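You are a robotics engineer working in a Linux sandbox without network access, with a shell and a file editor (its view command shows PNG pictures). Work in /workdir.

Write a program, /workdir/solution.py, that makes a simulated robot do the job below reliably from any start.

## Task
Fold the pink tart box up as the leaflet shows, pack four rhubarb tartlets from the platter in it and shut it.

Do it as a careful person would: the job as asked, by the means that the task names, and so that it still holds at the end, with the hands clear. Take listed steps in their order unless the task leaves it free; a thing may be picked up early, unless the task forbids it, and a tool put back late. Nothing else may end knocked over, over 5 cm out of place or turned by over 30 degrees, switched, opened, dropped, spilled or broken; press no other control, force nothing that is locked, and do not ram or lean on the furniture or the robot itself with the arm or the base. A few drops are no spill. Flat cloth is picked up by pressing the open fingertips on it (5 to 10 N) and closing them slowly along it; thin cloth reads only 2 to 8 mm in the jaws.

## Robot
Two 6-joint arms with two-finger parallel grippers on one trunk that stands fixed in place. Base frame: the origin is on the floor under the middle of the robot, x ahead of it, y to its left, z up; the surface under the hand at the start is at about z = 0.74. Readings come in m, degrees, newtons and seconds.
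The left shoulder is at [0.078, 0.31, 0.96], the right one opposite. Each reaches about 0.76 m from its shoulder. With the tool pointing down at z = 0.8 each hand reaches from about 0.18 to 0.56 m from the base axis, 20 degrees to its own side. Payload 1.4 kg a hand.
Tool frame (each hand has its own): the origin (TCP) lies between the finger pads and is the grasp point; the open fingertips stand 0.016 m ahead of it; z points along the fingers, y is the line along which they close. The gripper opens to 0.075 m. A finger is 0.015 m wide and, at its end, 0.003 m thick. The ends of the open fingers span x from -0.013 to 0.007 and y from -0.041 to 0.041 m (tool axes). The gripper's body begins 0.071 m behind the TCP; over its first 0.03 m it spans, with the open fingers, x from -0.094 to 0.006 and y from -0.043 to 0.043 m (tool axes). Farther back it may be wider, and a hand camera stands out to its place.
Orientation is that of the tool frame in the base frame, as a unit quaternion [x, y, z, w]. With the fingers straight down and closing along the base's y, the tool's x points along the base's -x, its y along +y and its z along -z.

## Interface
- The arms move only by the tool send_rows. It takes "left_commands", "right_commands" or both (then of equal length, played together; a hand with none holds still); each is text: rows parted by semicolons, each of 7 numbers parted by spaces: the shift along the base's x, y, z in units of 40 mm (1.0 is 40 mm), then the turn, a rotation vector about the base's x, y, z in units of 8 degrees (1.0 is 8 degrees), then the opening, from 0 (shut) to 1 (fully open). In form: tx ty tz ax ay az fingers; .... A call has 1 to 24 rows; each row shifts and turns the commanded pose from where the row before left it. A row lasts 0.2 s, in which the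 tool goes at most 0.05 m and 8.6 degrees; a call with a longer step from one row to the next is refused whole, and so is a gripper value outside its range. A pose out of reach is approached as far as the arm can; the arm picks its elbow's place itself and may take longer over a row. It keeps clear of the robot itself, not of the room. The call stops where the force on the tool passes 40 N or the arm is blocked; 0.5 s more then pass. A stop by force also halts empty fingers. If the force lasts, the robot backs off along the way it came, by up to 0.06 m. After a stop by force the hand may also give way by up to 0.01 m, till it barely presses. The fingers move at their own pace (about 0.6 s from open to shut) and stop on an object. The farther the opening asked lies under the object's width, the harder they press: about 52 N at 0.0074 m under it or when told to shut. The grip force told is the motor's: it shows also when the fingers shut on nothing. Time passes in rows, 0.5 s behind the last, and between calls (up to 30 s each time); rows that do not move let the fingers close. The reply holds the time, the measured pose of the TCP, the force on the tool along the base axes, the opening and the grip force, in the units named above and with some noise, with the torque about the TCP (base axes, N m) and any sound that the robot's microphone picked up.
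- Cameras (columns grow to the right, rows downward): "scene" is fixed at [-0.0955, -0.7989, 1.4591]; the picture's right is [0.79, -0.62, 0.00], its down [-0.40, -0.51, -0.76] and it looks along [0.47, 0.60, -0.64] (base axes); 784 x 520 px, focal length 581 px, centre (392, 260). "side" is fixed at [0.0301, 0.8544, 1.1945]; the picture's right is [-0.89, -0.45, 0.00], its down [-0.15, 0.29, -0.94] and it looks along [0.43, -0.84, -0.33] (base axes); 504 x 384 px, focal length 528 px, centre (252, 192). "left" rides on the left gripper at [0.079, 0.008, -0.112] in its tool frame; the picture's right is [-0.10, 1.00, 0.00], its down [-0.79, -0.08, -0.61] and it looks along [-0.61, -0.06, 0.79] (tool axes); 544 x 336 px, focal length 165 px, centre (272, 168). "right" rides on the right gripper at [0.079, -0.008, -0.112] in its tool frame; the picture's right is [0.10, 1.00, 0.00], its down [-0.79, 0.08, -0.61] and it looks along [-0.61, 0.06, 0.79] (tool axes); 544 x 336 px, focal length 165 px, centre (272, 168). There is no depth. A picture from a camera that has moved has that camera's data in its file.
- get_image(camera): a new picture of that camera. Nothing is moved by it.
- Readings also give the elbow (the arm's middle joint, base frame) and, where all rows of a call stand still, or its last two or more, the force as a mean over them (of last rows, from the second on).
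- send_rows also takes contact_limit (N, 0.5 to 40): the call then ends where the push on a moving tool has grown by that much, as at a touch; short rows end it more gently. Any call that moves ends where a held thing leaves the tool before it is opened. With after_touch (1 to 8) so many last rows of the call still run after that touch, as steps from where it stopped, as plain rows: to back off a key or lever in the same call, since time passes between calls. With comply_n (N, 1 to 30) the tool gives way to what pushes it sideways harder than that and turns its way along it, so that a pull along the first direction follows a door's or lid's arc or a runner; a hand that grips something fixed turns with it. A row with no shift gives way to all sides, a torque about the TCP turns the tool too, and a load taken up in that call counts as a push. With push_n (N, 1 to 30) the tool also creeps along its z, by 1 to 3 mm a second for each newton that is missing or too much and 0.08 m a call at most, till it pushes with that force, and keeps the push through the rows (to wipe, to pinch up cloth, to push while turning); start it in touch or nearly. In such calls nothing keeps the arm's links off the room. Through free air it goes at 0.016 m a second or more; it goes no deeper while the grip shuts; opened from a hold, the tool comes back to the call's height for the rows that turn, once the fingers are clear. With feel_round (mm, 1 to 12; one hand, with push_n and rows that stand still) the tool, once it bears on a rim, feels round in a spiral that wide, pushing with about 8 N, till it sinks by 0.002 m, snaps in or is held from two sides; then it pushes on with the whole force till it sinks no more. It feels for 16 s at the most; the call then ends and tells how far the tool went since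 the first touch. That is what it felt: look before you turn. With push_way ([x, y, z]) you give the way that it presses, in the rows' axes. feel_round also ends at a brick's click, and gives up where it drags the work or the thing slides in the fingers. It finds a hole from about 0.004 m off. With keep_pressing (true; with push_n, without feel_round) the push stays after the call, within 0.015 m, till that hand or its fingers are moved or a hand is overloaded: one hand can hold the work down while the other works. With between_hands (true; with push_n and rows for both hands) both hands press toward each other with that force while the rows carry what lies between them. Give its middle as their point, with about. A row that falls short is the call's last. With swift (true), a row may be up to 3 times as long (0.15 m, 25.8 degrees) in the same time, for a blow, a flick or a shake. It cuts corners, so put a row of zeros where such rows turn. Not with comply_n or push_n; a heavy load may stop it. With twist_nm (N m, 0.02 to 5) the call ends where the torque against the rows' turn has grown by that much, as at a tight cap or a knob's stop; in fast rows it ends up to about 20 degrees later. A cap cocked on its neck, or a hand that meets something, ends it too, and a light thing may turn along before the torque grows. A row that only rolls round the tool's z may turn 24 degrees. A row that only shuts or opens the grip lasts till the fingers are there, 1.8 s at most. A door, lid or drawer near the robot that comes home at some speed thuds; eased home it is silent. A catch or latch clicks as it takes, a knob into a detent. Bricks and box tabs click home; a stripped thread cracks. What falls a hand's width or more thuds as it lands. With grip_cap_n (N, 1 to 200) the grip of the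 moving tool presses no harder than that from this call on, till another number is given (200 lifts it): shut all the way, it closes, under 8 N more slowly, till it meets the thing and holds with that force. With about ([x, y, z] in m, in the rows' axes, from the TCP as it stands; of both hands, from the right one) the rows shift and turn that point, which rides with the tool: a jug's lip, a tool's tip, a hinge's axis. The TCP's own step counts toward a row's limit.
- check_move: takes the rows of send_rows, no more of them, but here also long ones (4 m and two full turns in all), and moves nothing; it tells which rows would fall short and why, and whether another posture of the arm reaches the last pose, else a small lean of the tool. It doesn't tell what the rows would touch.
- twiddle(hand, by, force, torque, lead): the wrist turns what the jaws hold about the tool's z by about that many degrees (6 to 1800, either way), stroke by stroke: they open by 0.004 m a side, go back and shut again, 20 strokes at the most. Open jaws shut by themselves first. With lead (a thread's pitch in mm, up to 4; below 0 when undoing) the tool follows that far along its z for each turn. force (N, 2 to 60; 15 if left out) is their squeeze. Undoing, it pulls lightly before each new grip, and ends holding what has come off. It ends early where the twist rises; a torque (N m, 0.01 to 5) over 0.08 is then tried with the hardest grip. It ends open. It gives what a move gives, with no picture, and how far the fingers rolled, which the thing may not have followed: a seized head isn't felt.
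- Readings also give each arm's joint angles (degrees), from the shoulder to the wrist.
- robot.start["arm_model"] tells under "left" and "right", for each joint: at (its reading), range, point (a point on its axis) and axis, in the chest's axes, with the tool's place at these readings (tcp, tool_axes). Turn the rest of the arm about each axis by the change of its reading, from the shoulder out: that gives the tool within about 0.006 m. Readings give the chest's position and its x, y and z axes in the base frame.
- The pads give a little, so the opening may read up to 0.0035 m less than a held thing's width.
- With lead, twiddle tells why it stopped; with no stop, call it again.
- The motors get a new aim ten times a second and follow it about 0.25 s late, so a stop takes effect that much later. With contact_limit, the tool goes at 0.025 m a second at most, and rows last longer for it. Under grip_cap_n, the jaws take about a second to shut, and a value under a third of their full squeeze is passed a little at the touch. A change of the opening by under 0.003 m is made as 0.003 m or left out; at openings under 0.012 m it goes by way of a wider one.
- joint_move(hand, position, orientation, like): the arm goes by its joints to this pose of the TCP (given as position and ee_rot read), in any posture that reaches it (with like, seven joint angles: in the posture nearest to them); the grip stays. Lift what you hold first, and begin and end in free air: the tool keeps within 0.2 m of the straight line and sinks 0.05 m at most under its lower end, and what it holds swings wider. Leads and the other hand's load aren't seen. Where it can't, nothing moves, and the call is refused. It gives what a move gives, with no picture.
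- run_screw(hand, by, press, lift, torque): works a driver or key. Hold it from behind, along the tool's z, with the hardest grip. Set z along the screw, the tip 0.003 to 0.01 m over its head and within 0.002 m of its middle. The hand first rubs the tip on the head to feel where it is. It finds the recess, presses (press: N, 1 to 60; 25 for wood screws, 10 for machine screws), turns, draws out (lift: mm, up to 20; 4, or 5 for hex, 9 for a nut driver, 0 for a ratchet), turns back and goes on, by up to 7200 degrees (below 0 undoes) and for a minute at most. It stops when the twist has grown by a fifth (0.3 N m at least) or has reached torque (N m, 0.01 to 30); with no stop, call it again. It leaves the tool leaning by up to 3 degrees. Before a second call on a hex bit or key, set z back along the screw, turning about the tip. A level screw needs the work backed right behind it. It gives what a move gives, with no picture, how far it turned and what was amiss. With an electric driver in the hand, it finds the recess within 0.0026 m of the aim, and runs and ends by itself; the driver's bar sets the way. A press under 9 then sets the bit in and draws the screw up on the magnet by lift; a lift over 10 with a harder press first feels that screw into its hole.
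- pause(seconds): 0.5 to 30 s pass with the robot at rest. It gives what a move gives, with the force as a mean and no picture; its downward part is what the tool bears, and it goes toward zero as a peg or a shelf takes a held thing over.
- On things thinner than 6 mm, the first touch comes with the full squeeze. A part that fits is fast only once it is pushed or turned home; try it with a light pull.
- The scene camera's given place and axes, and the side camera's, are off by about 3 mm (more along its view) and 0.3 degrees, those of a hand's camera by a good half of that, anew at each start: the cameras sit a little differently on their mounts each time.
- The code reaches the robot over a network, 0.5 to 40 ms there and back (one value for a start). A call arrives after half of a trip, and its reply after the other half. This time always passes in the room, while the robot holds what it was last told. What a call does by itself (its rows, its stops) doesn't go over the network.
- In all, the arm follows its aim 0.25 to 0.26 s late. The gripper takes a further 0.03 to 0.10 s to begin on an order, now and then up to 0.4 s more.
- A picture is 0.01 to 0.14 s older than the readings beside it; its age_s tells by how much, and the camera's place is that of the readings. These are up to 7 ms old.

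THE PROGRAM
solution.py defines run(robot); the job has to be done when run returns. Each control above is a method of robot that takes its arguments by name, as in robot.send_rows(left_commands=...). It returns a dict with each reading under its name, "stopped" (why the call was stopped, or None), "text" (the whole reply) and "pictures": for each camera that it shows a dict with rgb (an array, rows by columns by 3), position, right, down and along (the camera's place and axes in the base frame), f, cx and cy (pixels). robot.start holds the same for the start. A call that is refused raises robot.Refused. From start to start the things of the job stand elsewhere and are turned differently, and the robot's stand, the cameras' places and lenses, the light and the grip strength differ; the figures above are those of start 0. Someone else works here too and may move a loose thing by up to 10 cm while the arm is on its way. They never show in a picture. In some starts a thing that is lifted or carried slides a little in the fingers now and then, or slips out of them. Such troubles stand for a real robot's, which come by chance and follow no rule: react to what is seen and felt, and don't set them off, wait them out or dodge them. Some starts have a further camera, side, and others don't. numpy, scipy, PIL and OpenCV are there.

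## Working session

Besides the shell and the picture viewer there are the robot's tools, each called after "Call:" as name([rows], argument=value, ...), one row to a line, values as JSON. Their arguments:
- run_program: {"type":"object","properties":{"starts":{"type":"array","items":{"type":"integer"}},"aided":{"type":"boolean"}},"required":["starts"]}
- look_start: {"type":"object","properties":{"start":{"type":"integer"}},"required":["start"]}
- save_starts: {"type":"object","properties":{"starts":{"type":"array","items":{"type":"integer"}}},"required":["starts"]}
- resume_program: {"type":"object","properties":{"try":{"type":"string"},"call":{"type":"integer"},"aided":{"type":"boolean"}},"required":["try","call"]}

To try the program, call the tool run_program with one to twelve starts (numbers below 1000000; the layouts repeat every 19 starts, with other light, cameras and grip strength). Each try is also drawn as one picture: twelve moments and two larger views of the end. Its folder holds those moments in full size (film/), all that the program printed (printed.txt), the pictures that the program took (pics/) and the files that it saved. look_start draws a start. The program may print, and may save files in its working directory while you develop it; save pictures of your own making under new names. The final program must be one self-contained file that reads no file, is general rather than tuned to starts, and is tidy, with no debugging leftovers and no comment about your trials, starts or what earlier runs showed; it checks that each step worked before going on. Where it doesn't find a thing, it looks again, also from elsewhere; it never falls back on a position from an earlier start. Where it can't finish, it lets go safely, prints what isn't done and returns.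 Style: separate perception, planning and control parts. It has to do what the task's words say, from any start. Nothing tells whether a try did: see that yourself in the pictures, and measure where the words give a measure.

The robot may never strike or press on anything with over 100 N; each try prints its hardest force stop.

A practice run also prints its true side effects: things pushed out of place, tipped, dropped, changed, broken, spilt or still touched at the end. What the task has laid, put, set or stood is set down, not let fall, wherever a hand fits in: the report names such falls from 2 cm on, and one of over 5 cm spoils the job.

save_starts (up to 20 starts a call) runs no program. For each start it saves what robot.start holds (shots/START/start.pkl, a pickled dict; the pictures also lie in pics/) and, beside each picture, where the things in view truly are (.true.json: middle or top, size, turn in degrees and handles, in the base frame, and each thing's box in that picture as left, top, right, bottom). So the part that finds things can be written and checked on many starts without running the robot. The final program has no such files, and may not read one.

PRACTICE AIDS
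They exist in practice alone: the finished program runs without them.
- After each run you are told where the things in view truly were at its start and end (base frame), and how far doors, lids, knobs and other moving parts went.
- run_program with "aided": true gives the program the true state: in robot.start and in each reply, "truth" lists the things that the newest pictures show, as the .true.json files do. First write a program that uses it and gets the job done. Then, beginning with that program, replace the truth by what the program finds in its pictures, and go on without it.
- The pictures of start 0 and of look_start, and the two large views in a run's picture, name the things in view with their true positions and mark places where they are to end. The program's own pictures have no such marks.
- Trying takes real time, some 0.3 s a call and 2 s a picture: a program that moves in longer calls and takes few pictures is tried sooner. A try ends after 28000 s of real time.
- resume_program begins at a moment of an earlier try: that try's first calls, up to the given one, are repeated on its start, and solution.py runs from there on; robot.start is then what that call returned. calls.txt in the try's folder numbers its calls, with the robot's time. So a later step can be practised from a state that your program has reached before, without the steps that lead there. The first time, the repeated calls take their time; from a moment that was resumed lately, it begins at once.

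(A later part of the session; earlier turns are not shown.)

```bash
cd /workdir; cat > t_kin.py <<'E'
import pickle, numpy as np
from scipy.spatial.transform import Rotation as Rot
np.set_printoptions(precision=4,suppress=True,linewidth=170)
for side in ('left','right'):
    A=[]
    for s in range(20):
        st=pickle.load(open(f'shots/{s}/start.pkl','rb')); m=st['arm_model'][side]
        q=np.array([0,0,0,90,90,90,0.])
        R=np.eye(3); t=np.zeros(3); out=[]
        for j in (0,1,3,4,5,6):
            p=np.array(m['point'][j]); a=np.array(m['axis'][j])
            out.append(np.r_[R@p+t,R@a])
            r=Rot.from_rotvec(a*np.radians(q[j]-m['at'][j])).as_matrix()
            t=R@(p-r@p)+t; R=R@r
        out.append(np.r_[R@m['tcp']+t,R@np.array(m['tool_axes'])[0]])
        out.append(np.r_[R@np.array(m['tool_axes'])[1],R@np.array(m['tool_axes'])[2]])
        p=st['pictures'][side]; Rt=np.array(m['tool_axes']).T
        out.append(np.r_[Rt.T@(p['position']-st[side+'_position']),Rt.T@p['right']])
        out.append(np.r_[Rt.T@p['down'],Rt.T@p['along']])
        out.append(np.r_[p['f'],p['cx'],p['cy'],st['pictures']['scene']['f'],st['pictures']['side']['f'],0])
        A.append(out)
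        if s<8: print(s,out[-3],out[-2][3:],out[-1])
    A=np.array(A); print(side); print(np.c_[A.mean(0),A.std(0)])
E
python3 t_kin.py
python3 -c "
from PIL import Image
W=Image.new('RGB',(2*952,2*588))
for i,f in enumerate(['runs/002_start0/pics/035_right.png','runs/002_start0/pics/040_right.png','shots/1/pics/000_right.png','shots/2/pics/000_left.png']):
    W.paste(Image.open(f).resize((952,588),Image.LANCZOS),((i%2)*952,(i//2)*588))
W.save('v/a.png')"
```

```text
0 [ 0.079   0.0077 -0.1119 -0.0966  0.9954 -0.0001] [-0.6097 -0.0591  0.7906] [165.3 272.  168.  581.4 527.5   0. ]
1 [ 0.0788  0.0079 -0.1122 -0.0985  0.9952  0.0004] [-0.6096 -0.0607  0.7903] [165.3 272.  168.  451.2 527.5   0. ]
2 [ 0.079   0.0082 -0.1121 -0.0974  0.9952  0.0001] [-0.6097 -0.0597  0.7904] [165.3 272.  168.  660.6 476.7   0. ]
3 [ 0.079   0.0075 -0.1121 -0.0969  0.9954  0.0003] [-0.6089 -0.0595  0.791 ] [165.3 272.  168.  484.4 527.5   0. ]
4 [ 0.0789  0.0074 -0.1122 -0.0962  0.9953  0.0016] [-0.6077 -0.0599  0.792 ] [165.3 272.  168.  558.8 527.5   0. ]
5 [ 0.0792  0.0078 -0.1121 -0.0966  0.9953 -0.0016] [-0.609  -0.0577  0.7911] [165.3 272.  168.  554.7 451.1   0. ]
6 [ 0.0787  0.0075 -0.1122 -0.0978  0.9953 -0.0006] [-0.6101 -0.0594  0.7901] [165.3 272.  168.  568.  527.5   0. ]
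7 [ 0.0786  0.0077 -0.1122 -0.0992  0.9951 -0.0008] [-0.6081 -0.0599  0.7917] [165.3 272.  168.  627.2 511.1   0. ]
left
[[  0.06     0.3     -0.0409   0.       0.      -1.       0.       0.       0.       0.       0.       0.    ]
 [  0.08     0.3      0.       0.       1.       0.       0.       0.       0.       0.0001   0.       0.    ]
 [  0.08     0.3      0.264    0.       1.      -0.       0.       0.       0.       0.0001   0.       0.    ]
 [  0.325    0.3      0.324    0.       1.      -0.       0.       0.       0.       0.0001   0.       0.    ]
 [  0.3645   0.3      0.25     1.      -0.       0.       0.       0.       0.       0.       0.0001   0.0001]
 [  0.325    0.3      0.2147  -0.       0.       1.       0.       0.       0.       0.0001   0.0001   0.    ]
 [  0.281    0.3      0.0837  -1.       0.      -0.       0.       0.       0.       0.       0.0001   0.0001]
 [  0.       1.      -0.       0.      -0.      -1.       0.0001   0.       0.       0.0001   0.0001   0.    ]
 [  0.0789   0.0077  -0.112   -0.0973   0.9953   0.0003   0.0002   0.0002   0.0001   0.001    0.0001   0.0011]
 [ -0.787   -0.0768  -0.6121  -0.6092  -0.0598   0.7908   0.0006   0.0011   0.0007   0.0007   0.001    0.0005]
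 [165.3    272.     168.     580.475  514.03     0.       0.       0.       0.      70.5372  23.8847   0.    ]]
0 [ 0.0798 -0.007  -0.1122  0.0983  0.9951  0.    ] [-0.6093  0.06    0.7907] [165.3 272.  168.  581.4 527.5   0. ]
1 [ 0.0801 -0.0069 -0.1119  0.0965  0.9954  0.0005] [-0.6097  0.0587  0.7905] [165.3 272.  168.  451.2 527.5   0. ]
2 [ 0.0801 -0.0089 -0.1121  0.0975  0.9952  0.0002] [-0.6099  0.0595  0.7903] [165.3 272.  168.  660.6 476.7   0. ]
3 [ 0.0781 -0.0078 -0.1123  0.0982  0.9952  0.0001] [-0.6089  0.0599  0.7909] [165.3 272.  168.  484.4 527.5   0. ]
4 [ 0.0782 -0.0073 -0.1123  0.0985  0.9951  0.0011] [-0.6076  0.0594  0.792 ] [165.3 272.  168.  558.8 527.5   0. ]
5 [ 0.0791 -0.0089 -0.1121  0.0983  0.9952 -0.0017] [-0.6089  0.0615  0.7909] [165.3 272.  168.  554.7 451.1   0. ]
6 [ 0.0788 -0.0065 -0.1121  0.0971  0.9953 -0.0001] [-0.6106  0.0598  0.7897] [165.3 272.  168.  568.  527.5   0. ]
7 [ 0.0783 -0.0069 -0.1119  0.0958  0.9955 -0.0017] [-0.6086  0.06    0.7913] [165.3 272.  168.  627.2 511.1   0. ]
right
[[  0.06    -0.3     -0.0409   0.       0.       1.       0.       0.       0.       0.       0.       0.    ]
 [  0.08    -0.3     -0.       0.       1.       0.       0.       0.       0.       0.0001   0.       0.    ]
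 [  0.08    -0.3      0.264    0.       1.      -0.       0.       0.       0.       0.0001   0.       0.    ]
 [  0.325   -0.3      0.324    0.       1.      -0.       0.       0.       0.       0.0001   0.       0.    ]
 [  0.3645  -0.3      0.25    -1.       0.       0.       0.       0.       0.       0.       0.0001   0.0001]
 [  0.325   -0.3      0.2147  -0.      -0.      -1.       0.       0.       0.       0.0001   0.0001   0.    ]
 [  0.281   -0.3      0.0837  -1.      -0.       0.       0.       0.       0.       0.       0.0001   0.0001]
 [ -0.       1.       0.      -0.      -0.      -1.       0.0001   0.       0.0001   0.0001   0.0001   0.    ]
 [  0.079   -0.0078  -0.1121   0.0976   0.9953   0.0002   0.0008   0.0009   0.0002   0.0011   0.0001   0.0011]
 [ -0.787    0.0773  -0.6121  -0.6092   0.0596   0.7908   0.0006   0.0011   0.0008   0.0008   0.0011   0.0006]
 [165.3    272.     168.     580.475  514.03     0.       0.       0.       0.      70.5372  23.8847   0.    ]]
```

View /workdir/v/a.png

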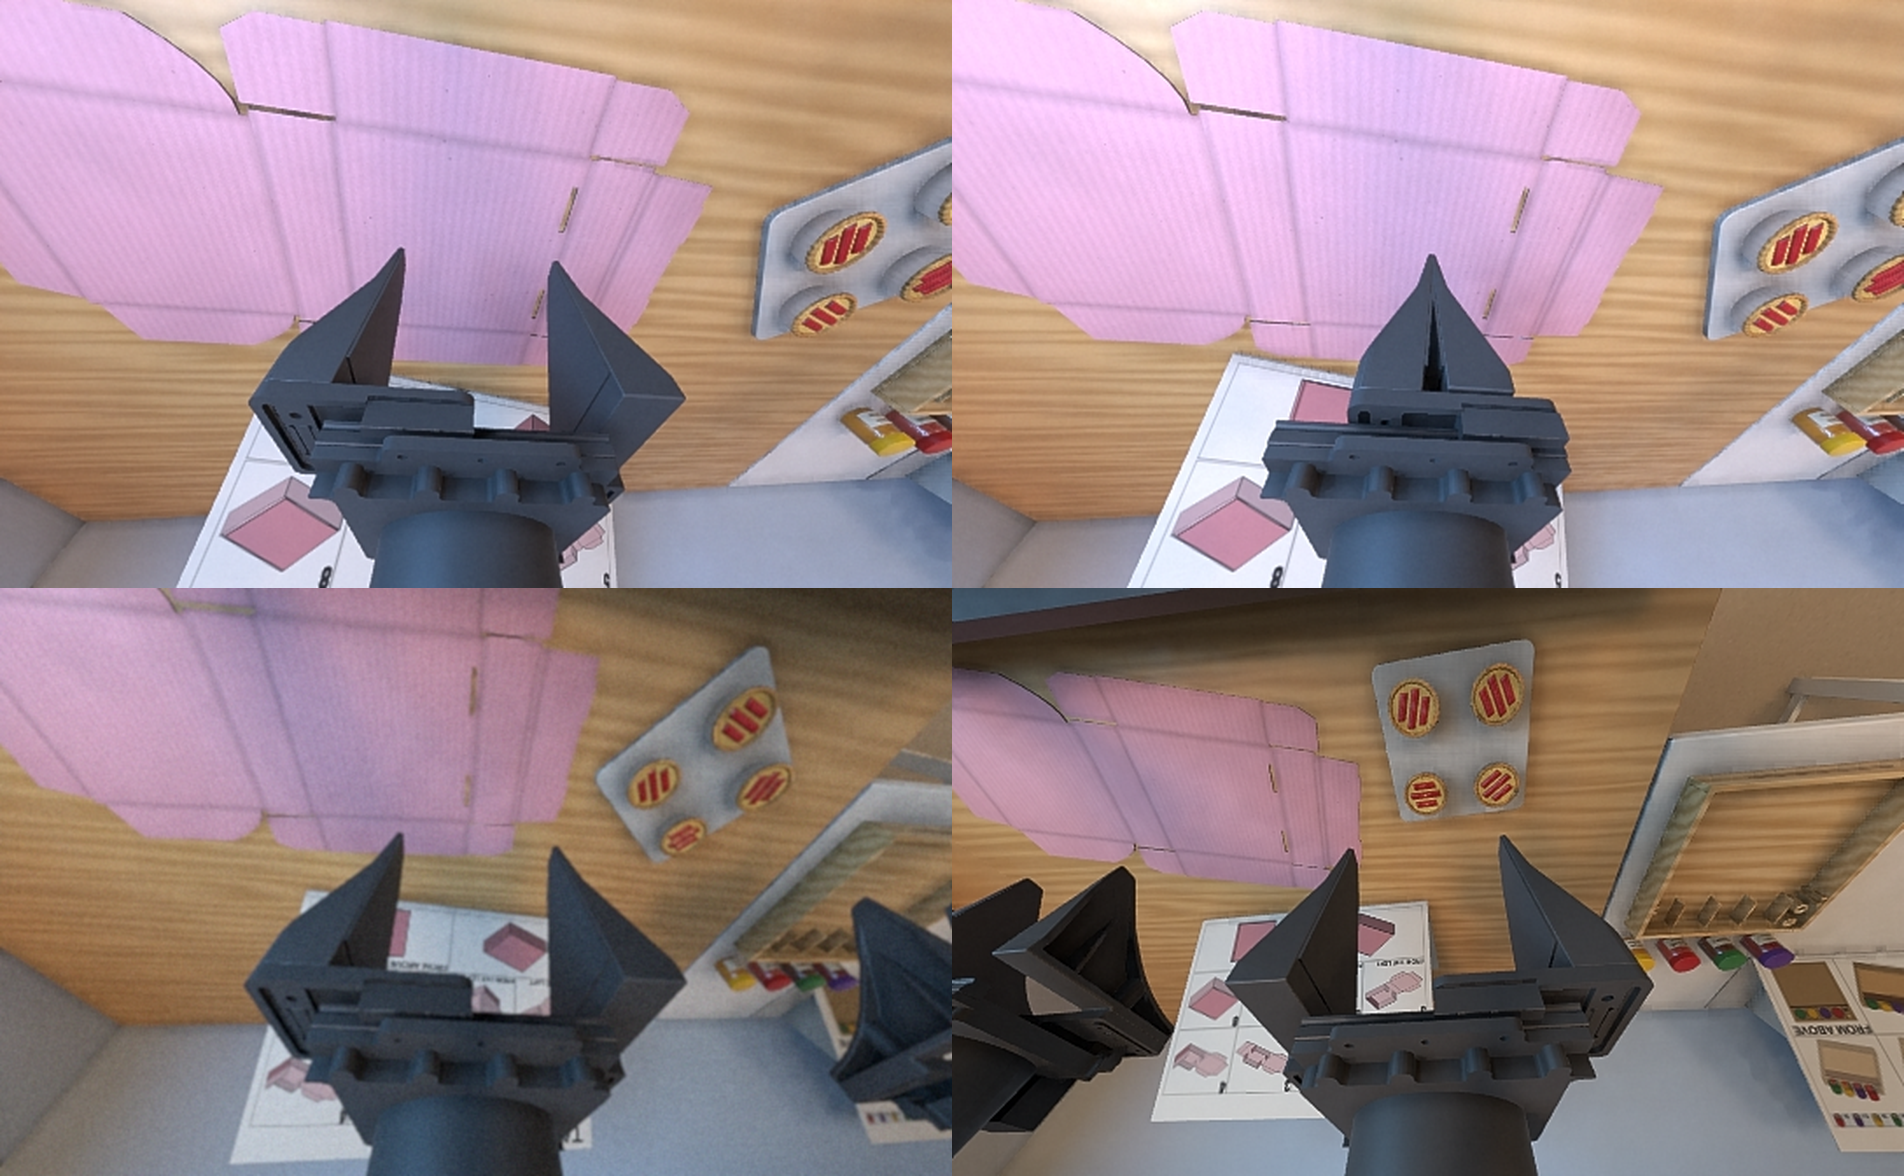

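```bash
cd /workdir; cat > t_dim.py <<'E'
import json,glob,numpy as np,pickle
np.set_printoptions(precision=4,suppress=True,linewidth=170)
acc={}; poses={}
for s in range(20):
    th={}
    for f in glob.glob(f'shots/{s}/pics/*.true.json'):
        for t in json.load(open(f))['things']: th[t['name']]=t
    b=th['pink tart box']; c=np.array(b['centre'])
    # refine yaw from symmetric parts
    pts=np.array([th['pink tart box'+k][w] for k in (' inner wall',' wall top',' front wall',' back wall',' lid') for w in ('centre','pivot') if 'pink tart box'+k in th]+[c])
    d=np.linalg.svd(pts[:,:2]-pts[:,:2].mean(0))[2][0]; d*=np.sign(d[1])
    a=np.arctan2(-d[0],d[1]); poses[s]=[c[0],c[1],a]
    R=np.array([[np.cos(a),-np.sin(a),0],[np.sin(a),np.cos(a),0],[0,0,1]])
    for k,t in th.items():
        if 'moves' in t:
            acc.setdefault(k,[]).append(np.r_[R.T@(t['centre']-c),R.T@(t['pivot']-c),R.T@t['axis'],R.T@(t['handles'][0]-c) if 'handles' in t else [0,0,0]])
for k,v in acc.items(): print(k[14:].ljust(16),len(v),np.mean(v,0))
pickle.dump(poses,open('true_poses.pkl','wb'))
E
python3 t_dim.py
```

```text
right front ear  20 [-0.1117  0.1176  0.     -0.1124  0.0883  0.      0.9998 -0.0014  0.     -0.1073  0.1403  0.    ]
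right side       20 [-0.1118  0.0002  0.     -0.0864  0.0001  0.      0.0014  0.9998  0.      0.      0.      0.    ]
front wall       20 [-0.0001  0.1169  0.     -0.0001  0.0917  0.      0.9998 -0.0014  0.      0.      0.      0.    ]
wall top         20 [-0.0001  0.1453  0.     -0.0001  0.1417  0.      0.9998 -0.0014  0.      0.      0.      0.    ]
inner wall       19 [-0.      0.1733  0.     -0.0001  0.1486  0.      0.9997 -0.0016  0.     -0.0002  0.19    0.    ]
right back ear   19 [-0.1116 -0.116   0.     -0.1123 -0.0881  0.     -0.9999  0.0013  0.     -0.1074 -0.1375  0.    ]
back wall        20 [-0.0001 -0.1167  0.     -0.0001 -0.0914  0.     -0.9998  0.0014  0.      0.      0.      0.    ]
left front ear   17 [ 0.1116  0.1175  0.      0.112   0.0884  0.      1.0003 -0.0017  0.      0.1014  0.1403  0.    ]
left side        19 [ 0.1116  0.0002  0.      0.0865  0.0001  0.     -0.0017 -0.9999  0.      0.      0.      0.    ]
right lid wing   3 [-0.1022 -0.2316  0.     -0.0823 -0.2286  0.     -0.0003  0.9968  0.     -0.1164 -0.243   0.    ]
lid              1 [-0.0005 -0.228   0.     -0.0007 -0.142   0.     -0.9962 -0.0041  0.      0.      0.      0.    ]
left back ear    4 [ 0.1114 -0.1162  0.      0.1122 -0.088   0.     -1.0005  0.001   0.      0.1013 -0.1376  0.    ]
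```

```bash
mkdir -p /workdir/src /workdir/exp; cd /workdir; cat > src/a_geometry.py <<'E'
"""Fold the pink tart box, pack four tartlets in it and shut it."""
import cv2
import numpy as np
from scipy.spatial.transform import Rotation

# =====================================================================================
# Geometry
# =====================================================================================

X, Y, Z = np.eye(3)


def unit(v):
    v = np.asarray(v, float)
    return v / (np.linalg.norm(v, axis=-1, keepdims=True) + 1e-12)


def turn(vector):
    """Rotation matrix of a rotation vector (radians)."""
    return cv2.Rodrigues(np.asarray(vector, float))[0]


def turn_deg(axis, degrees):
    return turn(unit(axis) * np.radians(degrees))


def turn_vector(matrix):
    return Rotation.from_matrix(matrix[:3, :3]).as_rotvec()


def pose(rotation=None, position=(0, 0, 0)):
    result = np.eye(4)
    if rotation is not None:
        result[:3, :3] = rotation
    result[:3, 3] = position
    return result


def inverse(frame):
    return pose(frame[:3, :3].T, -frame[:3, :3].T @ frame[:3, 3])


def apply(frame, points):
    return np.asarray(points, float) @ frame[:3, :3].T + frame[:3, 3]


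def shifted(frame, shift):
    return pose(frame[:3, :3], frame[:3, 3] + shift)


def about(point, axis, degrees):
    """The motion that turns about a line."""
    rotation = turn_deg(axis, degrees)
    return pose(rotation, point - rotation @ np.asarray(point, float))


def difference(a, b):
    """Shift and rotation vector that lead from pose a to pose b."""
    return np.r_[b[:3, 3] - a[:3, 3], turn_vector(b[:3, :3] @ a[:3, :3].T)]


def moved(frame, step):
    return pose(turn(step[3:]) @ frame[:3, :3], frame[:3, 3] + step[:3])


def heading(degrees):
    return np.array([np.cos(np.radians(degrees)), np.sin(np.radians(degrees)), 0.0])


E
cat > src/b_arm.py <<'E'
class Arm:
    """Kinematics of one arm, from the robot's own arm model. Angles are in radians."""
    JOINTS = [0, 1, 3, 4, 5, 6]

    def __init__(self, model, chest):
        self.zero = np.radians(model["at"])[self.JOINTS]
        self.low, self.high = np.radians(model["range"])[self.JOINTS].T
        self.points = apply(chest, model["point"])[self.JOINTS]
        self.axes = unit(np.array(model["axis"])[self.JOINTS] @ chest[:3, :3].T)
        axes = Rotation.from_matrix(np.array(model["tool_axes"]).T).as_matrix()
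        self.tool = chest @ pose(axes, model["tcp"])

    def chain(self, q):
        """Tool pose, and a point and the axis of each joint."""
        rotation, shift = np.eye(3), np.zeros(3)
        points, axes = np.empty((6, 3)), np.empty((6, 3))
        for j, (point, axis) in enumerate(zip(self.points, self.axes)):
            points[j], axes[j] = rotation @ point + shift, rotation @ axis
            rotation = rotation @ turn(axis * (q[j] - self.zero[j]))
            shift = points[j] - rotation @ point
        return pose(rotation, shift) @ self.tool, points, axes

    def forward(self, q):
        return self.chain(q)[0]

    def jacobian(self, q):
        tool, points, axes = self.chain(q)
        return tool, np.vstack([np.cross(axes, tool[:3, 3] - points).T, axes.T])

    def solve(self, goal, q):
        """Joint angles near q for a tool pose, and how far (m) they miss it."""
        weight = np.array([1, 1, 1, 0.2, 0.2, 0.2])
        q = np.array(q, float)
        for _ in range(40):
            tool, jac = self.jacobian(q)
            error, jac = difference(tool, goal) * weight, jac * weight[:, None]
            miss = np.linalg.norm(error)
            if miss < 1e-5:
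                break
            step = np.linalg.solve(jac.T @ jac + (1e-6 + 0.02 * miss) * np.eye(6), jac.T @ error)
            new = np.clip(q + step * min(1.0, 0.5 / np.abs(step).max()), self.low, self.high)
            if np.abs(new - q).max() < 1e-5:
                break
            q = new
        return q, miss

    def margin(self, q):
        """Degrees left to the nearest joint limit."""
        return np.degrees(min((q - self.low).min(), (self.high - q).min()))


E
cat > exp/ctl0.py <<'E'
import pickle, time
LOG=[]
class H:
    def __init__(s,robot,side):
        st=robot.start; s.r=robot; s.side=side
        s.arm=Arm(st['arm_model'][side],pose(np.array(st['chest axes']).T,np.round(st['chest position'],3)))
        s.read(st); s.aim=s.pose.copy(); s.qa=s.q.copy(); s.g=1
    def read(s,r):
        s.pose=pose(Rotation.from_quat(r[s.side+'_ee_rot']).as_matrix(),r[s.side+'_position'])
        s.q=np.radians(r[s.side+'_joint angles'])[Arm.JOINTS]; s.last=r
    def send(s,poses,g=None,hold=0,**kw):
        if g is not None: s.g=g
        poses=list(poses)+[poses[-1]]*hold
        for i in range(0,len(poses),24):
            rows=[]
            for p in poses[i:i+24]:
                d=difference(s.aim,p); s.aim=p
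                rows.append(' '.join('%.5f'%v for v in np.r_[d[:3]/0.04,np.degrees(d[3:])/8,s.g]))
            r=s.r.send_rows(**{s.side+'_commands':';'.join(rows)},**kw); s.read(r)
            s.qa=s.arm.solve(s.aim,s.q)[0]
            LOG.append(('move',s.side,poses[i:i+24],s.qa,{k:v for k,v in r.items() if k!='pictures'}))
            if r['stopped']: print('STOP',r['stopped'])
        return r
    def jgo(s,q,**kw):
        n=1
        while True:
            P=[s.arm.forward(s.qa+(q-s.qa)*t) for t in np.linspace(0,1,n+1)]
            d=np.array([difference(a,b) for a,b in zip(P,P[1:])])
            if np.linalg.norm(d[:,:3],axis=1).max()<0.04 and np.degrees(np.linalg.norm(d[:,3:],axis=1).max())<8: break
            n+=1
        return s.send(P[1:],**kw)
    def pic(s,cam=None):
        r=s.r.get_image(camera=cam or s.side)
        LOG.append(('pic',cam or s.side,r['pictures'][cam or s.side],{k:v for k,v in s.last.items() if k!='pictures'},r.get('truth')))
DOWN=np.diag([-1.,1,-1])
E
cat > exp/e1.py <<'E'
def run(robot):
    L,R=H(robot,'left'),H(robot,'right')
    c=np.array([t for t in robot.start['truth'] if t['name']=='pink tart box'][0]['centre'])
    rng=np.random.default_rng(0)
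    park={'left':pose(DOWN,[0.33,0.42,1.0]),'right':pose(DOWN,[0.33,-0.5,1.0])}
    try:
        for h in (L,R): h.jgo(h.arm.solve(park[h.side],h.q)[0])
        R.pic('scene'); R.pic('side')
        for h in (R,L):
            q0=h.q.copy(); n=0
            while n<22:
                p=c+[rng.uniform(-0.08,0.08),rng.uniform(-0.3,0.1) if h is R else rng.uniform(-0.05,0.15),rng.uniform(0.09,0.17)]
                d=p-h.arm.points[0]; az=np.degrees(np.arctan2(d[1],d[0]))
                Rm=turn_deg(Z,az)@turn_deg(Y,-rng.uniform(-20,45))@turn_deg(X,rng.uniform(-35,35))@turn_deg(Z,rng.uniform(-90,90))@DOWN
                if (Rm@[-0.61,0,0.79])[2]>-0.55: continue
                q,m=h.arm.solve(pose(Rm,p),q0)
                if m>1e-4 or h.arm.margin(q)<6: continue
                if min(h.arm.forward(h.qa+(q-h.qa)*t)[2,3] for t in np.linspace(0,1,10))<0.80: continue
                n+=1
                h.jgo(q); h.send([h.aim],hold=2); h.pic()
            h.jgo(q0)
    finally:
        pickle.dump(LOG,open('log.pkl','wb'))
E
cat src/a_geometry.py src/b_arm.py exp/ctl0.py exp/e1.py > solution.py
```

```text
(no output)
```

Call:
run_program(starts=[16,13,11], aided=true)

```text
start 16: the program ran to its end; ended at 179 s after 138 calls; force stops 0; side effects: none; picture: runs/003_start16/film.png
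truly, at the start (base frame, m): pink tart box middle [0.365, -0.046, 0.741], turned -169.0 degrees; rhubarb tartlet middle [0.386, 0.232, 0.76], turned -79.0 degrees; pink tart box inside top [0.365, -0.047, 0.743], turned -169.0 degrees; rhubarb tartlet middle [0.37, 0.319, 0.76], turned -42.0 degrees; rhubarb tartlet middle [0.294, 0.215, 0.76], turned -5.0 degrees; rhubarb tartlet middle [0.278, 0.302, 0.76], turned 32.0 degrees; pink tart box right front ear middle [0.233, 0.049, 0.741], turned to -0.0 degrees (shut 90.0, open 0.0); pink tart box front wall middle [0.343, 0.069, 0.741], turned to -0.0 degrees (shut 90.0, open 0.0); pink tart box wall top middle [0.338, 0.097, 0.741], turned to -0.0 degrees (shut 90.0, open 0.0); pink tart box inner wall middle [0.333, 0.124, 0.741], turned to 0.0 degrees (shut 90.0, open 0.0); pink tart box right side middle [0.255, -0.066, 0.741], turned to 0.0 degrees (shut 90.0, open 0.0); platter middle [0.332, 0.267, 0.744], turned 101.0 degrees; pink tart box left front ear middle [0.453, 0.09, 0.741], turned to -0.0 degrees (shut 90.0, open 0.0); pink tart box left side middle [0.474, -0.025, 0.741], turned to 0.0 degrees (shut 90.0, open 0.0); pink tart box right back ear middle [0.276, -0.18, 0.741], turned to 0.0 degrees (shut 90.0, open 0.0); pink tart box back wall middle [0.386, -0.161, 0.741], turned to -0.0 degrees (shut 90.0, open 0.0)
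truly, at the end (base frame, m): pink tart box middle [0.365, -0.046, 0.741], turned -169.0 degrees; rhubarb tartlet middle [0.386, 0.232, 0.76], turned -79.0 degrees; pink tart box inside top [0.365, -0.047, 0.743], turned -169.0 degrees; rhubarb tartlet middle [0.37, 0.319, 0.76], turned -42.0 degrees; rhubarb tartlet middle [0.294, 0.215, 0.76], turned -5.0 degrees; rhubarb tartlet middle [0.278, 0.302, 0.76], turned 32.0 degrees; platter middle [0.332, 0.267, 0.744], turned 101.0 degrees; pink tart box lid flap middle [0.426, -0.375, 0.741], turned to 0.0 degrees (shut 90.0, open 0.0); pink tart box right lid wing middle [0.307, -0.292, 0.741], turned to 0.0 degrees (shut 90.0, open 0.0); pink tart box lid middle [0.406, -0.27, 0.741], turned to 0.0 degrees (shut 90.0, open 0.0); pink tart box inner wall middle [0.333, 0.124, 0.741], turned to 0.0 degrees (shut 90.0, open 0.0); gift crate middle [0.545, 0.67, 0.76], turned -90.0 degrees; pink tart box left lid wing middle [0.507, -0.255, 0.741], turned to 0.0 degrees (shut 90.0, open 0.0); pink tart box wall top middle [0.338, 0.097, 0.741], turned to -0.0 degrees (shut 90.0, open 0.0); pink tart box right back ear middle [0.276, -0.18, 0.741], turned to 0.0 degrees (shut 90.0, open 0.0); pink tart box left front ear middle [0.453, 0.09, 0.741], turned to -0.0 degrees (shut 90.0, open 0.0)
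truly, parts that move: pink tart box right front ear turns from 90 (shut) to 0 (open) degrees: -0 at the start, -0 to -0 on the way, -0 at the end; pink tart box front wall turns from 90 (shut) to 0 (open) degrees: -0 at the start, -0 to -0 on the way, -0 at the end; pink tart box wall top turns from 90 (shut) to 0 (open) degrees: -0 at the start, -0 to -0 on the way, -0 at the end; pink tart box inner wall turns from 90 (shut) to 0 (open) degrees: 0 at the start, 0 to 0 on the way, 0 at the end; pink tart box right side turns from 90 (shut) to 0 (open) degrees: 0 at the start, 0 to 0 on the way, 0 at the end; pink tart box left front ear turns from 90 (shut) to 0 (open) degrees: -0 at the start, -0 to -0 on the way, -0 at the end; pink tart box left side turns from 90 (shut) to 0 (open) degrees: 0 at the start, 0 to 0 on the way, 0 at the end; pink tart box right back ear turns from 90 (shut) to 0 (open) degrees: 0 at the start, 0 to 0 on the way, 0 at the end

start 13: the program ran to its end; ended at 175 s after 138 calls; force stops 0; side effects: none; picture: runs/003_start13/film.png
truly, at the start (base frame, m): pink tart box middle [0.372, -0.057, 0.741], turned 167.0 degrees; rhubarb tartlet middle [0.412, 0.361, 0.76], turned -4.0 degrees; pink tart box inside top [0.372, -0.058, 0.743], turned 167.0 degrees; rhubarb tartlet middle [0.417, 0.232, 0.76], turned 33.0 degrees; rhubarb tartlet middle [0.35, 0.29, 0.76], turned 70.0 degrees; rhubarb tartlet middle [0.479, 0.303, 0.76], turned -41.0 degrees; pink tart box right side middle [0.263, -0.032, 0.741], turned to 0.0 degrees (shut 90.0, open 0.0); pink tart box right front ear middle [0.289, 0.083, 0.741], turned to -0.0 degrees (shut 90.0, open 0.0); pink tart box right back ear middle [0.238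, -0.145, 0.741], turned to 0.0 degrees (shut 90.0, open 0.0); pink tart box front wall middle [0.398, 0.057, 0.741], turned to -0.0 degrees (shut 90.0, open 0.0); platter middle [0.415, 0.296, 0.744], turned 139.0 degrees; pink tart box wall top middle [0.404, 0.085, 0.741], turned to -0.0 degrees (shut 90.0, open 0.0); pink tart box back wall middle [0.346, -0.171, 0.741], turned to -0.0 degrees (shut 90.0, open 0.0); pink tart box inner wall middle [0.41, 0.112, 0.741], turned to 0.0 degrees (shut 90.0, open 0.0); pink tart box left side middle [0.481, -0.081, 0.741], turned to 0.0 degrees (shut 90.0, open 0.0); pink tart box left front ear middle [0.507, 0.033, 0.741], turned to -0.0 degrees (shut 90.0, open 0.0)
truly, at the end (base frame, m): pink tart box middle [0.372, -0.057, 0.741], turned 167.0 degrees; rhubarb tartlet middle [0.412, 0.361, 0.76], turned -4.0 degrees; pink tart box inside top [0.372, -0.058, 0.743], turned 167.0 degrees; rhubarb tartlet middle [0.417, 0.232, 0.76], turned 33.0 degrees; rhubarb tartlet middle [0.35, 0.29, 0.76], turned 70.0 degrees; rhubarb tartlet middle [0.479, 0.303, 0.76], turned -41.0 degrees; pink tart box lid flap middle [0.298, -0.384, 0.741], turned to 0.0 degrees (shut 90.0, open 0.0); platter middle [0.415, 0.296, 0.744], turned 139.0 degrees; pink tart box left lid wing middle [0.42, -0.305, 0.741], turned to 0.0 degrees (shut 90.0, open 0.0); pink tart box lid middle [0.322, -0.279, 0.741], turned to 0.0 degrees (shut 90.0, open 0.0); pink tart box right lid wing middle [0.222, -0.26, 0.741], turned to 0.0 degrees (shut 90.0, open 0.0); gift crate middle [0.495, 0.67, 0.76], turned -90.0 degrees; pink tart box inner wall middle [0.41, 0.112, 0.741], turned to 0.0 degrees (shut 90.0, open 0.0); pink tart box left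 back ear middle [0.455, -0.195, 0.741], turned to 0.0 degrees (shut 90.0, open 0.0); pink tart box back wall middle [0.346, -0.171, 0.741], turned to -0.0 degrees (shut 90.0, open 0.0); pink tart box wall top middle [0.404, 0.085, 0.741], turned to -0.0 degrees (shut 90.0, open 0.0)
truly, parts that move: pink tart box right side turns from 90 (shut) to 0 (open) degrees: 0 at the start, 0 to 0 on the way, 0 at the end; pink tart box right front ear turns from 90 (shut) to 0 (open) degrees: -0 at the start, -0 to -0 on the way, -0 at the end; pink tart box right back ear turns from 90 (shut) to 0 (open) degrees: 0 at the start, 0 to 0 on the way, 0 at the end; pink tart box front wall turns from 90 (shut) to 0 (open) degrees: -0 at the start, -0 to -0 on the way, -0 at the end; pink tart box wall top turns from 90 (shut) to 0 (open) degrees: -0 at the start, -0 to -0 on the way, -0 at the end; pink tart box back wall turns from 90 (shut) to 0 (open) degrees: -0 at the start, -0 to -0 on the way, -0 at the end; pink tart box inner wall turns from 90 (shut) to 0 (open) degrees: 0 at the start, 0 to 0 on the way, 0 at the end; pink tart box left side turns from 90 (shut) to 0 (open) degrees: 0 at the start, 0 to 0 on the way, 0 at the end

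start 11: the program ran to its end; ended at 178 s after 138 calls; force stops 0; side effects: none; picture: runs/003_start11/film.png
truly, at the start (base frame, m): pink tart box middle [0.384, -0.124, 0.741], turned 165.0 degrees; rhubarb tartlet middle [0.254, 0.225, 0.76], turned 79.0 degrees; pink tart box inside top [0.384, -0.125, 0.743], turned 165.0 degrees; rhubarb tartlet middle [0.383, 0.214, 0.76], turned 116.0 degrees; rhubarb tartlet middle [0.32, 0.284, 0.76], turned 42.0 degrees; rhubarb tartlet middle [0.317, 0.155, 0.76], turned 153.0 degrees; platter middle [0.319, 0.22, 0.744], turned -138.0 degrees; pink tart box right side middle [0.276, -0.095, 0.741], turned to 0.0 degrees (shut 90.0, open 0.0); pink tart box right front ear middle [0.307, 0.019, 0.741], turned to -0.0 degrees (shut 90.0, open 0.0); pink tart box front wall middle [0.414, -0.011, 0.741], turned to -0.0 degrees (shut 90.0, open 0.0); pink tart box right back ear middle [0.247, -0.207, 0.741], turned to 0.0 degrees (shut 90.0, open 0.0); pink tart box wall top middle [0.421, 0.017, 0.741], turned to -0.0 degrees (shut 90.0, open 0.0); pink tart box inner wall middle [0.429, 0.044, 0.741], turned to 0.0 degrees (shut 90.0, open 0.0); pink tart box back wall middle [0.354, -0.236, 0.741], turned to -0.0 degrees (shut 90.0, open 0.0); pink tart box left side middle [0.492, -0.152, 0.741], turned to 0.0 degrees (shut 90.0, open 0.0); pink tart box left front ear middle [0.522, -0.039, 0.741], turned to -0.0 degrees (shut 90.0, open 0.0)
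truly, at the end (base frame, m): pink tart box middle [0.384, -0.124, 0.741], turned 165.0 degrees; rhubarb tartlet middle [0.254, 0.225, 0.76], turned 79.0 degrees; pink tart box inside top [0.384, -0.125, 0.743], turned 165.0 degrees; rhubarb tartlet middle [0.383, 0.214, 0.76], turned 116.0 degrees; rhubarb tartlet middle [0.32, 0.284, 0.76], turned 42.0 degrees; rhubarb tartlet middle [0.317, 0.155, 0.76], turned 153.0 degrees; pink tart box lid flap middle [0.298, -0.448, 0.741], turned to 0.0 degrees (shut 90.0, open 0.0); pink tart box left lid wing middle [0.423, -0.373, 0.741], turned to 0.0 degrees (shut 90.0, open 0.0); pink tart box lid middle [0.326, -0.344, 0.741], turned to 0.0 degrees (shut 90.0, open 0.0); platter middle [0.319, 0.22, 0.744], turned -138.0 degrees; pink tart box right lid wing middle [0.227, -0.321, 0.741], turned to 0.0 degrees (shut 90.0, open 0.0); gift crate middle [0.495, 0.62, 0.76], turned -90.0 degrees; pink tart box back wall middle [0.354, -0.236, 0.741], turned to -0.0 degrees (shut 90.0, open 0.0); pink tart box left back ear middle [0.462, -0.264, 0.741], turned to 0.0 degrees (shut 90.0, open 0.0); pink tart box right back ear middle [0.247, -0.207, 0.741], turned to 0.0 degrees (shut 90.0, open 0.0); maple syrup jar middle [0.683, 0.507, 0.768], turned -90.0 degrees
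truly, parts that move: pink tart box right side turns from 90 (shut) to 0 (open) degrees: 0 at the start, 0 to 0 on the way, 0 at the end; pink tart box right front ear turns from 90 (shut) to 0 (open) degrees: -0 at the start, -0 to -0 on the way, -0 at the end; pink tart box front wall turns from 90 (shut) to 0 (open) degrees: -0 at the start, -0 to -0 on the way, -0 at the end; pink tart box right back ear turns from 90 (shut) to 0 (open) degrees: 0 at the start, 0 to 0 on the way, 0 at the end; pink tart box wall top turns from 90 (shut) to 0 (open) degrees: -0 at the start, -0 to -0 on the way, -0 at the end; pink tart box inner wall turns from 90 (shut) to 0 (open) degrees: 0 at the start, 0 to 0 on the way, 0 at the end; pink tart box back wall turns from 90 (shut) to 0 (open) degrees: -0 at the start, -0 to -0 on the way, -0 at the end; pink tart box left side turns from 90 (shut) to 0 (open) degrees: 0 at the start, 0 to 0 on the way, 0 at the end
```

```bash
cd /workdir; cat > src/c_box.py <<'E'
# The die-cut of the box. Box frame: origin in the middle of the floor panel, y toward the
# rolled front wall, z up. The "near" side is at -x, the "far" side at +x.
CARD = 0.003
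WALL = 0.0505
SIDE_X, EAR_Y, END_Y = 0.0865, 0.0882, 0.0916
TOP_Y, INNER_Y, TAB_Y = 0.1418, 0.1487, 0.1965
WING_X, WING_EDGE, FLAP_Y, FLAP_EDGE = 0.0825, 0.1228, 0.3145, 0.3555


class Panel:
    """A stiff convex piece of the blank; a positive angle folds it up and inward."""

    def __init__(self, parent, pivot, outward, outline):
        self.parent = parent
        self.pivot = np.array([*pivot, 0.0])
        self.outward = np.array([*outward, 0.0])
        self.axis = np.cross(self.outward, Z)
        outline = np.array(outline, float)
        if cv2.contourArea(outline.astype(np.float32), oriented=True) < 0:
            outline = outline[::-1]
        self.outline = np.c_[outline, np.zeros(len(outline))]
        self.edges = np.roll(self.outline, -1, 0) - self.outline
        self.normals = np.cross(unit(self.edges), Z)
        self.offsets = (self.normals * self.outline).sum(1)

    def outside_by(self, points):
        return (points @ self.normals.T - self.offsets).max(-1)


def die_cut():
    def both(half):
        return half + [(-x, y) for x, y in reversed(half)]

    rim = SIDE_X + WALL
    panels = {
        "floor": Panel(None, (0, 0), (1, 0), both([(SIDE_X, -END_Y), (SIDE_X, END_Y)])),
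        "front": Panel("floor", (0, END_Y), (0, 1), both([(SIDE_X, END_Y), (SIDE_X, TOP_Y)])),
        "top": Panel("front", (0, TOP_Y), (0, 1), both([(0.083, TOP_Y), (0.083, INNER_Y)])),
        "inner": Panel("top", (0, INNER_Y), (0, 1), both([(0.083, INNER_Y), (0.0812, TAB_Y)])),
        "back": Panel("floor", (0, -END_Y), (0, -1), both([(SIDE_X, -END_Y), (SIDE_X, -TOP_Y)])),
        "lid": Panel("back", (0, -TOP_Y), (0, -1), both([(WING_X, -TOP_Y), (WING_X, -FLAP_Y)])),
        "flap": Panel("lid", (0, -FLAP_Y), (0, -1), both([(0.0765, -FLAP_Y), (0.066, -FLAP_EDGE)])),
    }
    for name, s in (("near", -1), ("far", 1)):
        def mirrored(points):
            return [(s * x, y) for x, y in points]

        panels[name] = Panel("floor", (s * SIDE_X, 0), (s, 0), mirrored(
            [(SIDE_X, -EAR_Y), (rim, -EAR_Y), (rim, EAR_Y), (SIDE_X, EAR_Y)]))
        for end, e, tip in (("front", 1, 0.147), ("back", -1, 0.144)):
            panels[f"{name} {end} ear"] = Panel(name, (s * 0.112, e * EAR_Y), (0, e), mirrored(
                [(0.0888, e * EAR_Y), (0.135, e * EAR_Y), (0.135, e * (tip - 0.02)),
                 (0.1255, e * tip), (0.0888, e * tip)]))
        panels[f"{name} wing"] = Panel("lid", (s * WING_X, -0.228), (s, 0), mirrored(
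            [(WING_X, -0.1465), (0.096, -0.155), (0.1085, -0.169), (WING_EDGE, -0.194),
             (WING_EDGE, -0.291), (WING_X, -0.307)]))
    return panels


PANELS = die_cut()
NAMES = list(PANELS)


def lineage(name):
    """The creases between a panel and the floor."""
    return [] if name == "floor" else [name] + lineage(PANELS[name].parent)


def panel_frames(angles):
    """For each panel, the map from the flat blank to the box frame."""
    frames = {"floor": np.eye(4)}
    for name in NAMES[1:]:
        panel = PANELS[name]
        frames[name] = frames[panel.parent] @ about(panel.pivot, panel.axis, angles.get(name, 0))
    return frames


E
cat > src/d_vision.py <<'E'
# =====================================================================================
# Perception
# =====================================================================================

TABLE = 0.74


class Picture:
    """An image with its pinhole camera; `frame` is the camera's pose in the base frame."""

    def __init__(self, data):
        self.rgb = np.asarray(data["rgb"])
        axes = np.array([data["right"], data["down"], data["along"]], float).T
        self.frame = pose(Rotation.from_matrix(axes).as_matrix(), data["position"])
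        self.focal = data["f"]
        self.centre = np.array([data["cx"], data["cy"]]) - 0.5
        smooth = cv2.GaussianBlur(self.rgb.astype(np.float32), (0, 0), 0.7)
        red, green, blue = np.moveaxis(smooth, -1, 0)
        self.grey = smooth.mean(-1)
        self.magenta = 0.42 * red + 0.58 * blue - green
        self.pink = self.magenta / (self.grey + 25)

    def project(self, points, frame=None):
        local = apply(inverse(self.frame if frame is None else frame), points)
        return self.centre + self.focal * local[..., :2] / np.maximum(local[..., 2:], 1e-3)

    def rays(self, pixels, frame=None):
        local = (np.asarray(pixels) - self.centre) / self.focal
        local = np.concatenate([local, np.ones_like(local[..., :1])], -1)
        return local @ (self.frame if frame is None else frame)[:3, :3].T

    def shows(self, pixels, border=2):
        height, width = self.grey.shape
        return ((pixels >= border) & (pixels <= (width - 1 - border, height - 1 - border))).all(-1)


def sample(image, pixels):
    pixels = np.asarray(pixels, np.float32)
    grid = pixels if pixels.ndim == 3 else pixels[None]
    values = cv2.remap(image, grid, None, cv2.INTER_LINEAR, borderMode=cv2.BORDER_REPLICATE)
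    return values if pixels.ndim == 3 else values[0]


def cast(frames, origin, rays):
    """Index of the first panel on each ray (-1 for none) and its depth."""
    depth, hit = np.full(len(rays), np.inf), np.full(len(rays), -1)
    for index, name in enumerate(NAMES):
        start, way = apply(inverse(frames[name]), origin), rays @ frames[name][:3, :3]
        t = (np.sign(start[2]) * CARD / 2 - start[2]) / (way[:, 2] + 1e-12)
        found = (t > 0) & (t < depth) & (PANELS[name].outside_by(start + t[:, None] * way) < 0)
        depth[found], hit[found] = t[found], index
    return hit, depth


E
cat > lib.py <<'E'
import glob,pickle,sys,json
from PIL import Image
for _f in sorted(glob.glob('/workdir/src/*.py')): exec(compile(open(_f).read(),_f,'exec'))
np.set_printoptions(precision=4,suppress=True,linewidth=190)
def sheet(ims,cols,path='/workdir/v/a.png'):
    h=max(i.shape[0] for i in ims); w=max(i.shape[1] for i in ims)
    W=np.zeros((h*((len(ims)+cols-1)//cols),w*cols,3),np.uint8)
    for k,i in enumerate(ims):
        if i.ndim==2: i=np.dstack([i]*3)
        W[k//cols*h:k//cols*h+i.shape[0],k%cols*w:k%cols*w+i.shape[1]]=np.clip(i,0,255)
    Image.fromarray(W).save(path)
E
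cat > t1.py <<'E'
from lib import *
ims=[]
for s,c in [(0,'right'),(1,'right'),(2,'left'),(7,'right'),(10,'right'),(12,'right'),(15,'right'),(17,'right'),(18,'right'),(9,'right')]:
    p=Picture(pickle.load(open(f'shots/{s}/start.pkl','rb'))['pictures'][c])
    ims+= [cv2.resize(p.rgb,None,fx=.75,fy=.75), cv2.resize(p.pink*500+100,None,fx=.75,fy=.75)]
sheet(ims,4)
E
python3 t1.py
```

```text
(no output)
```

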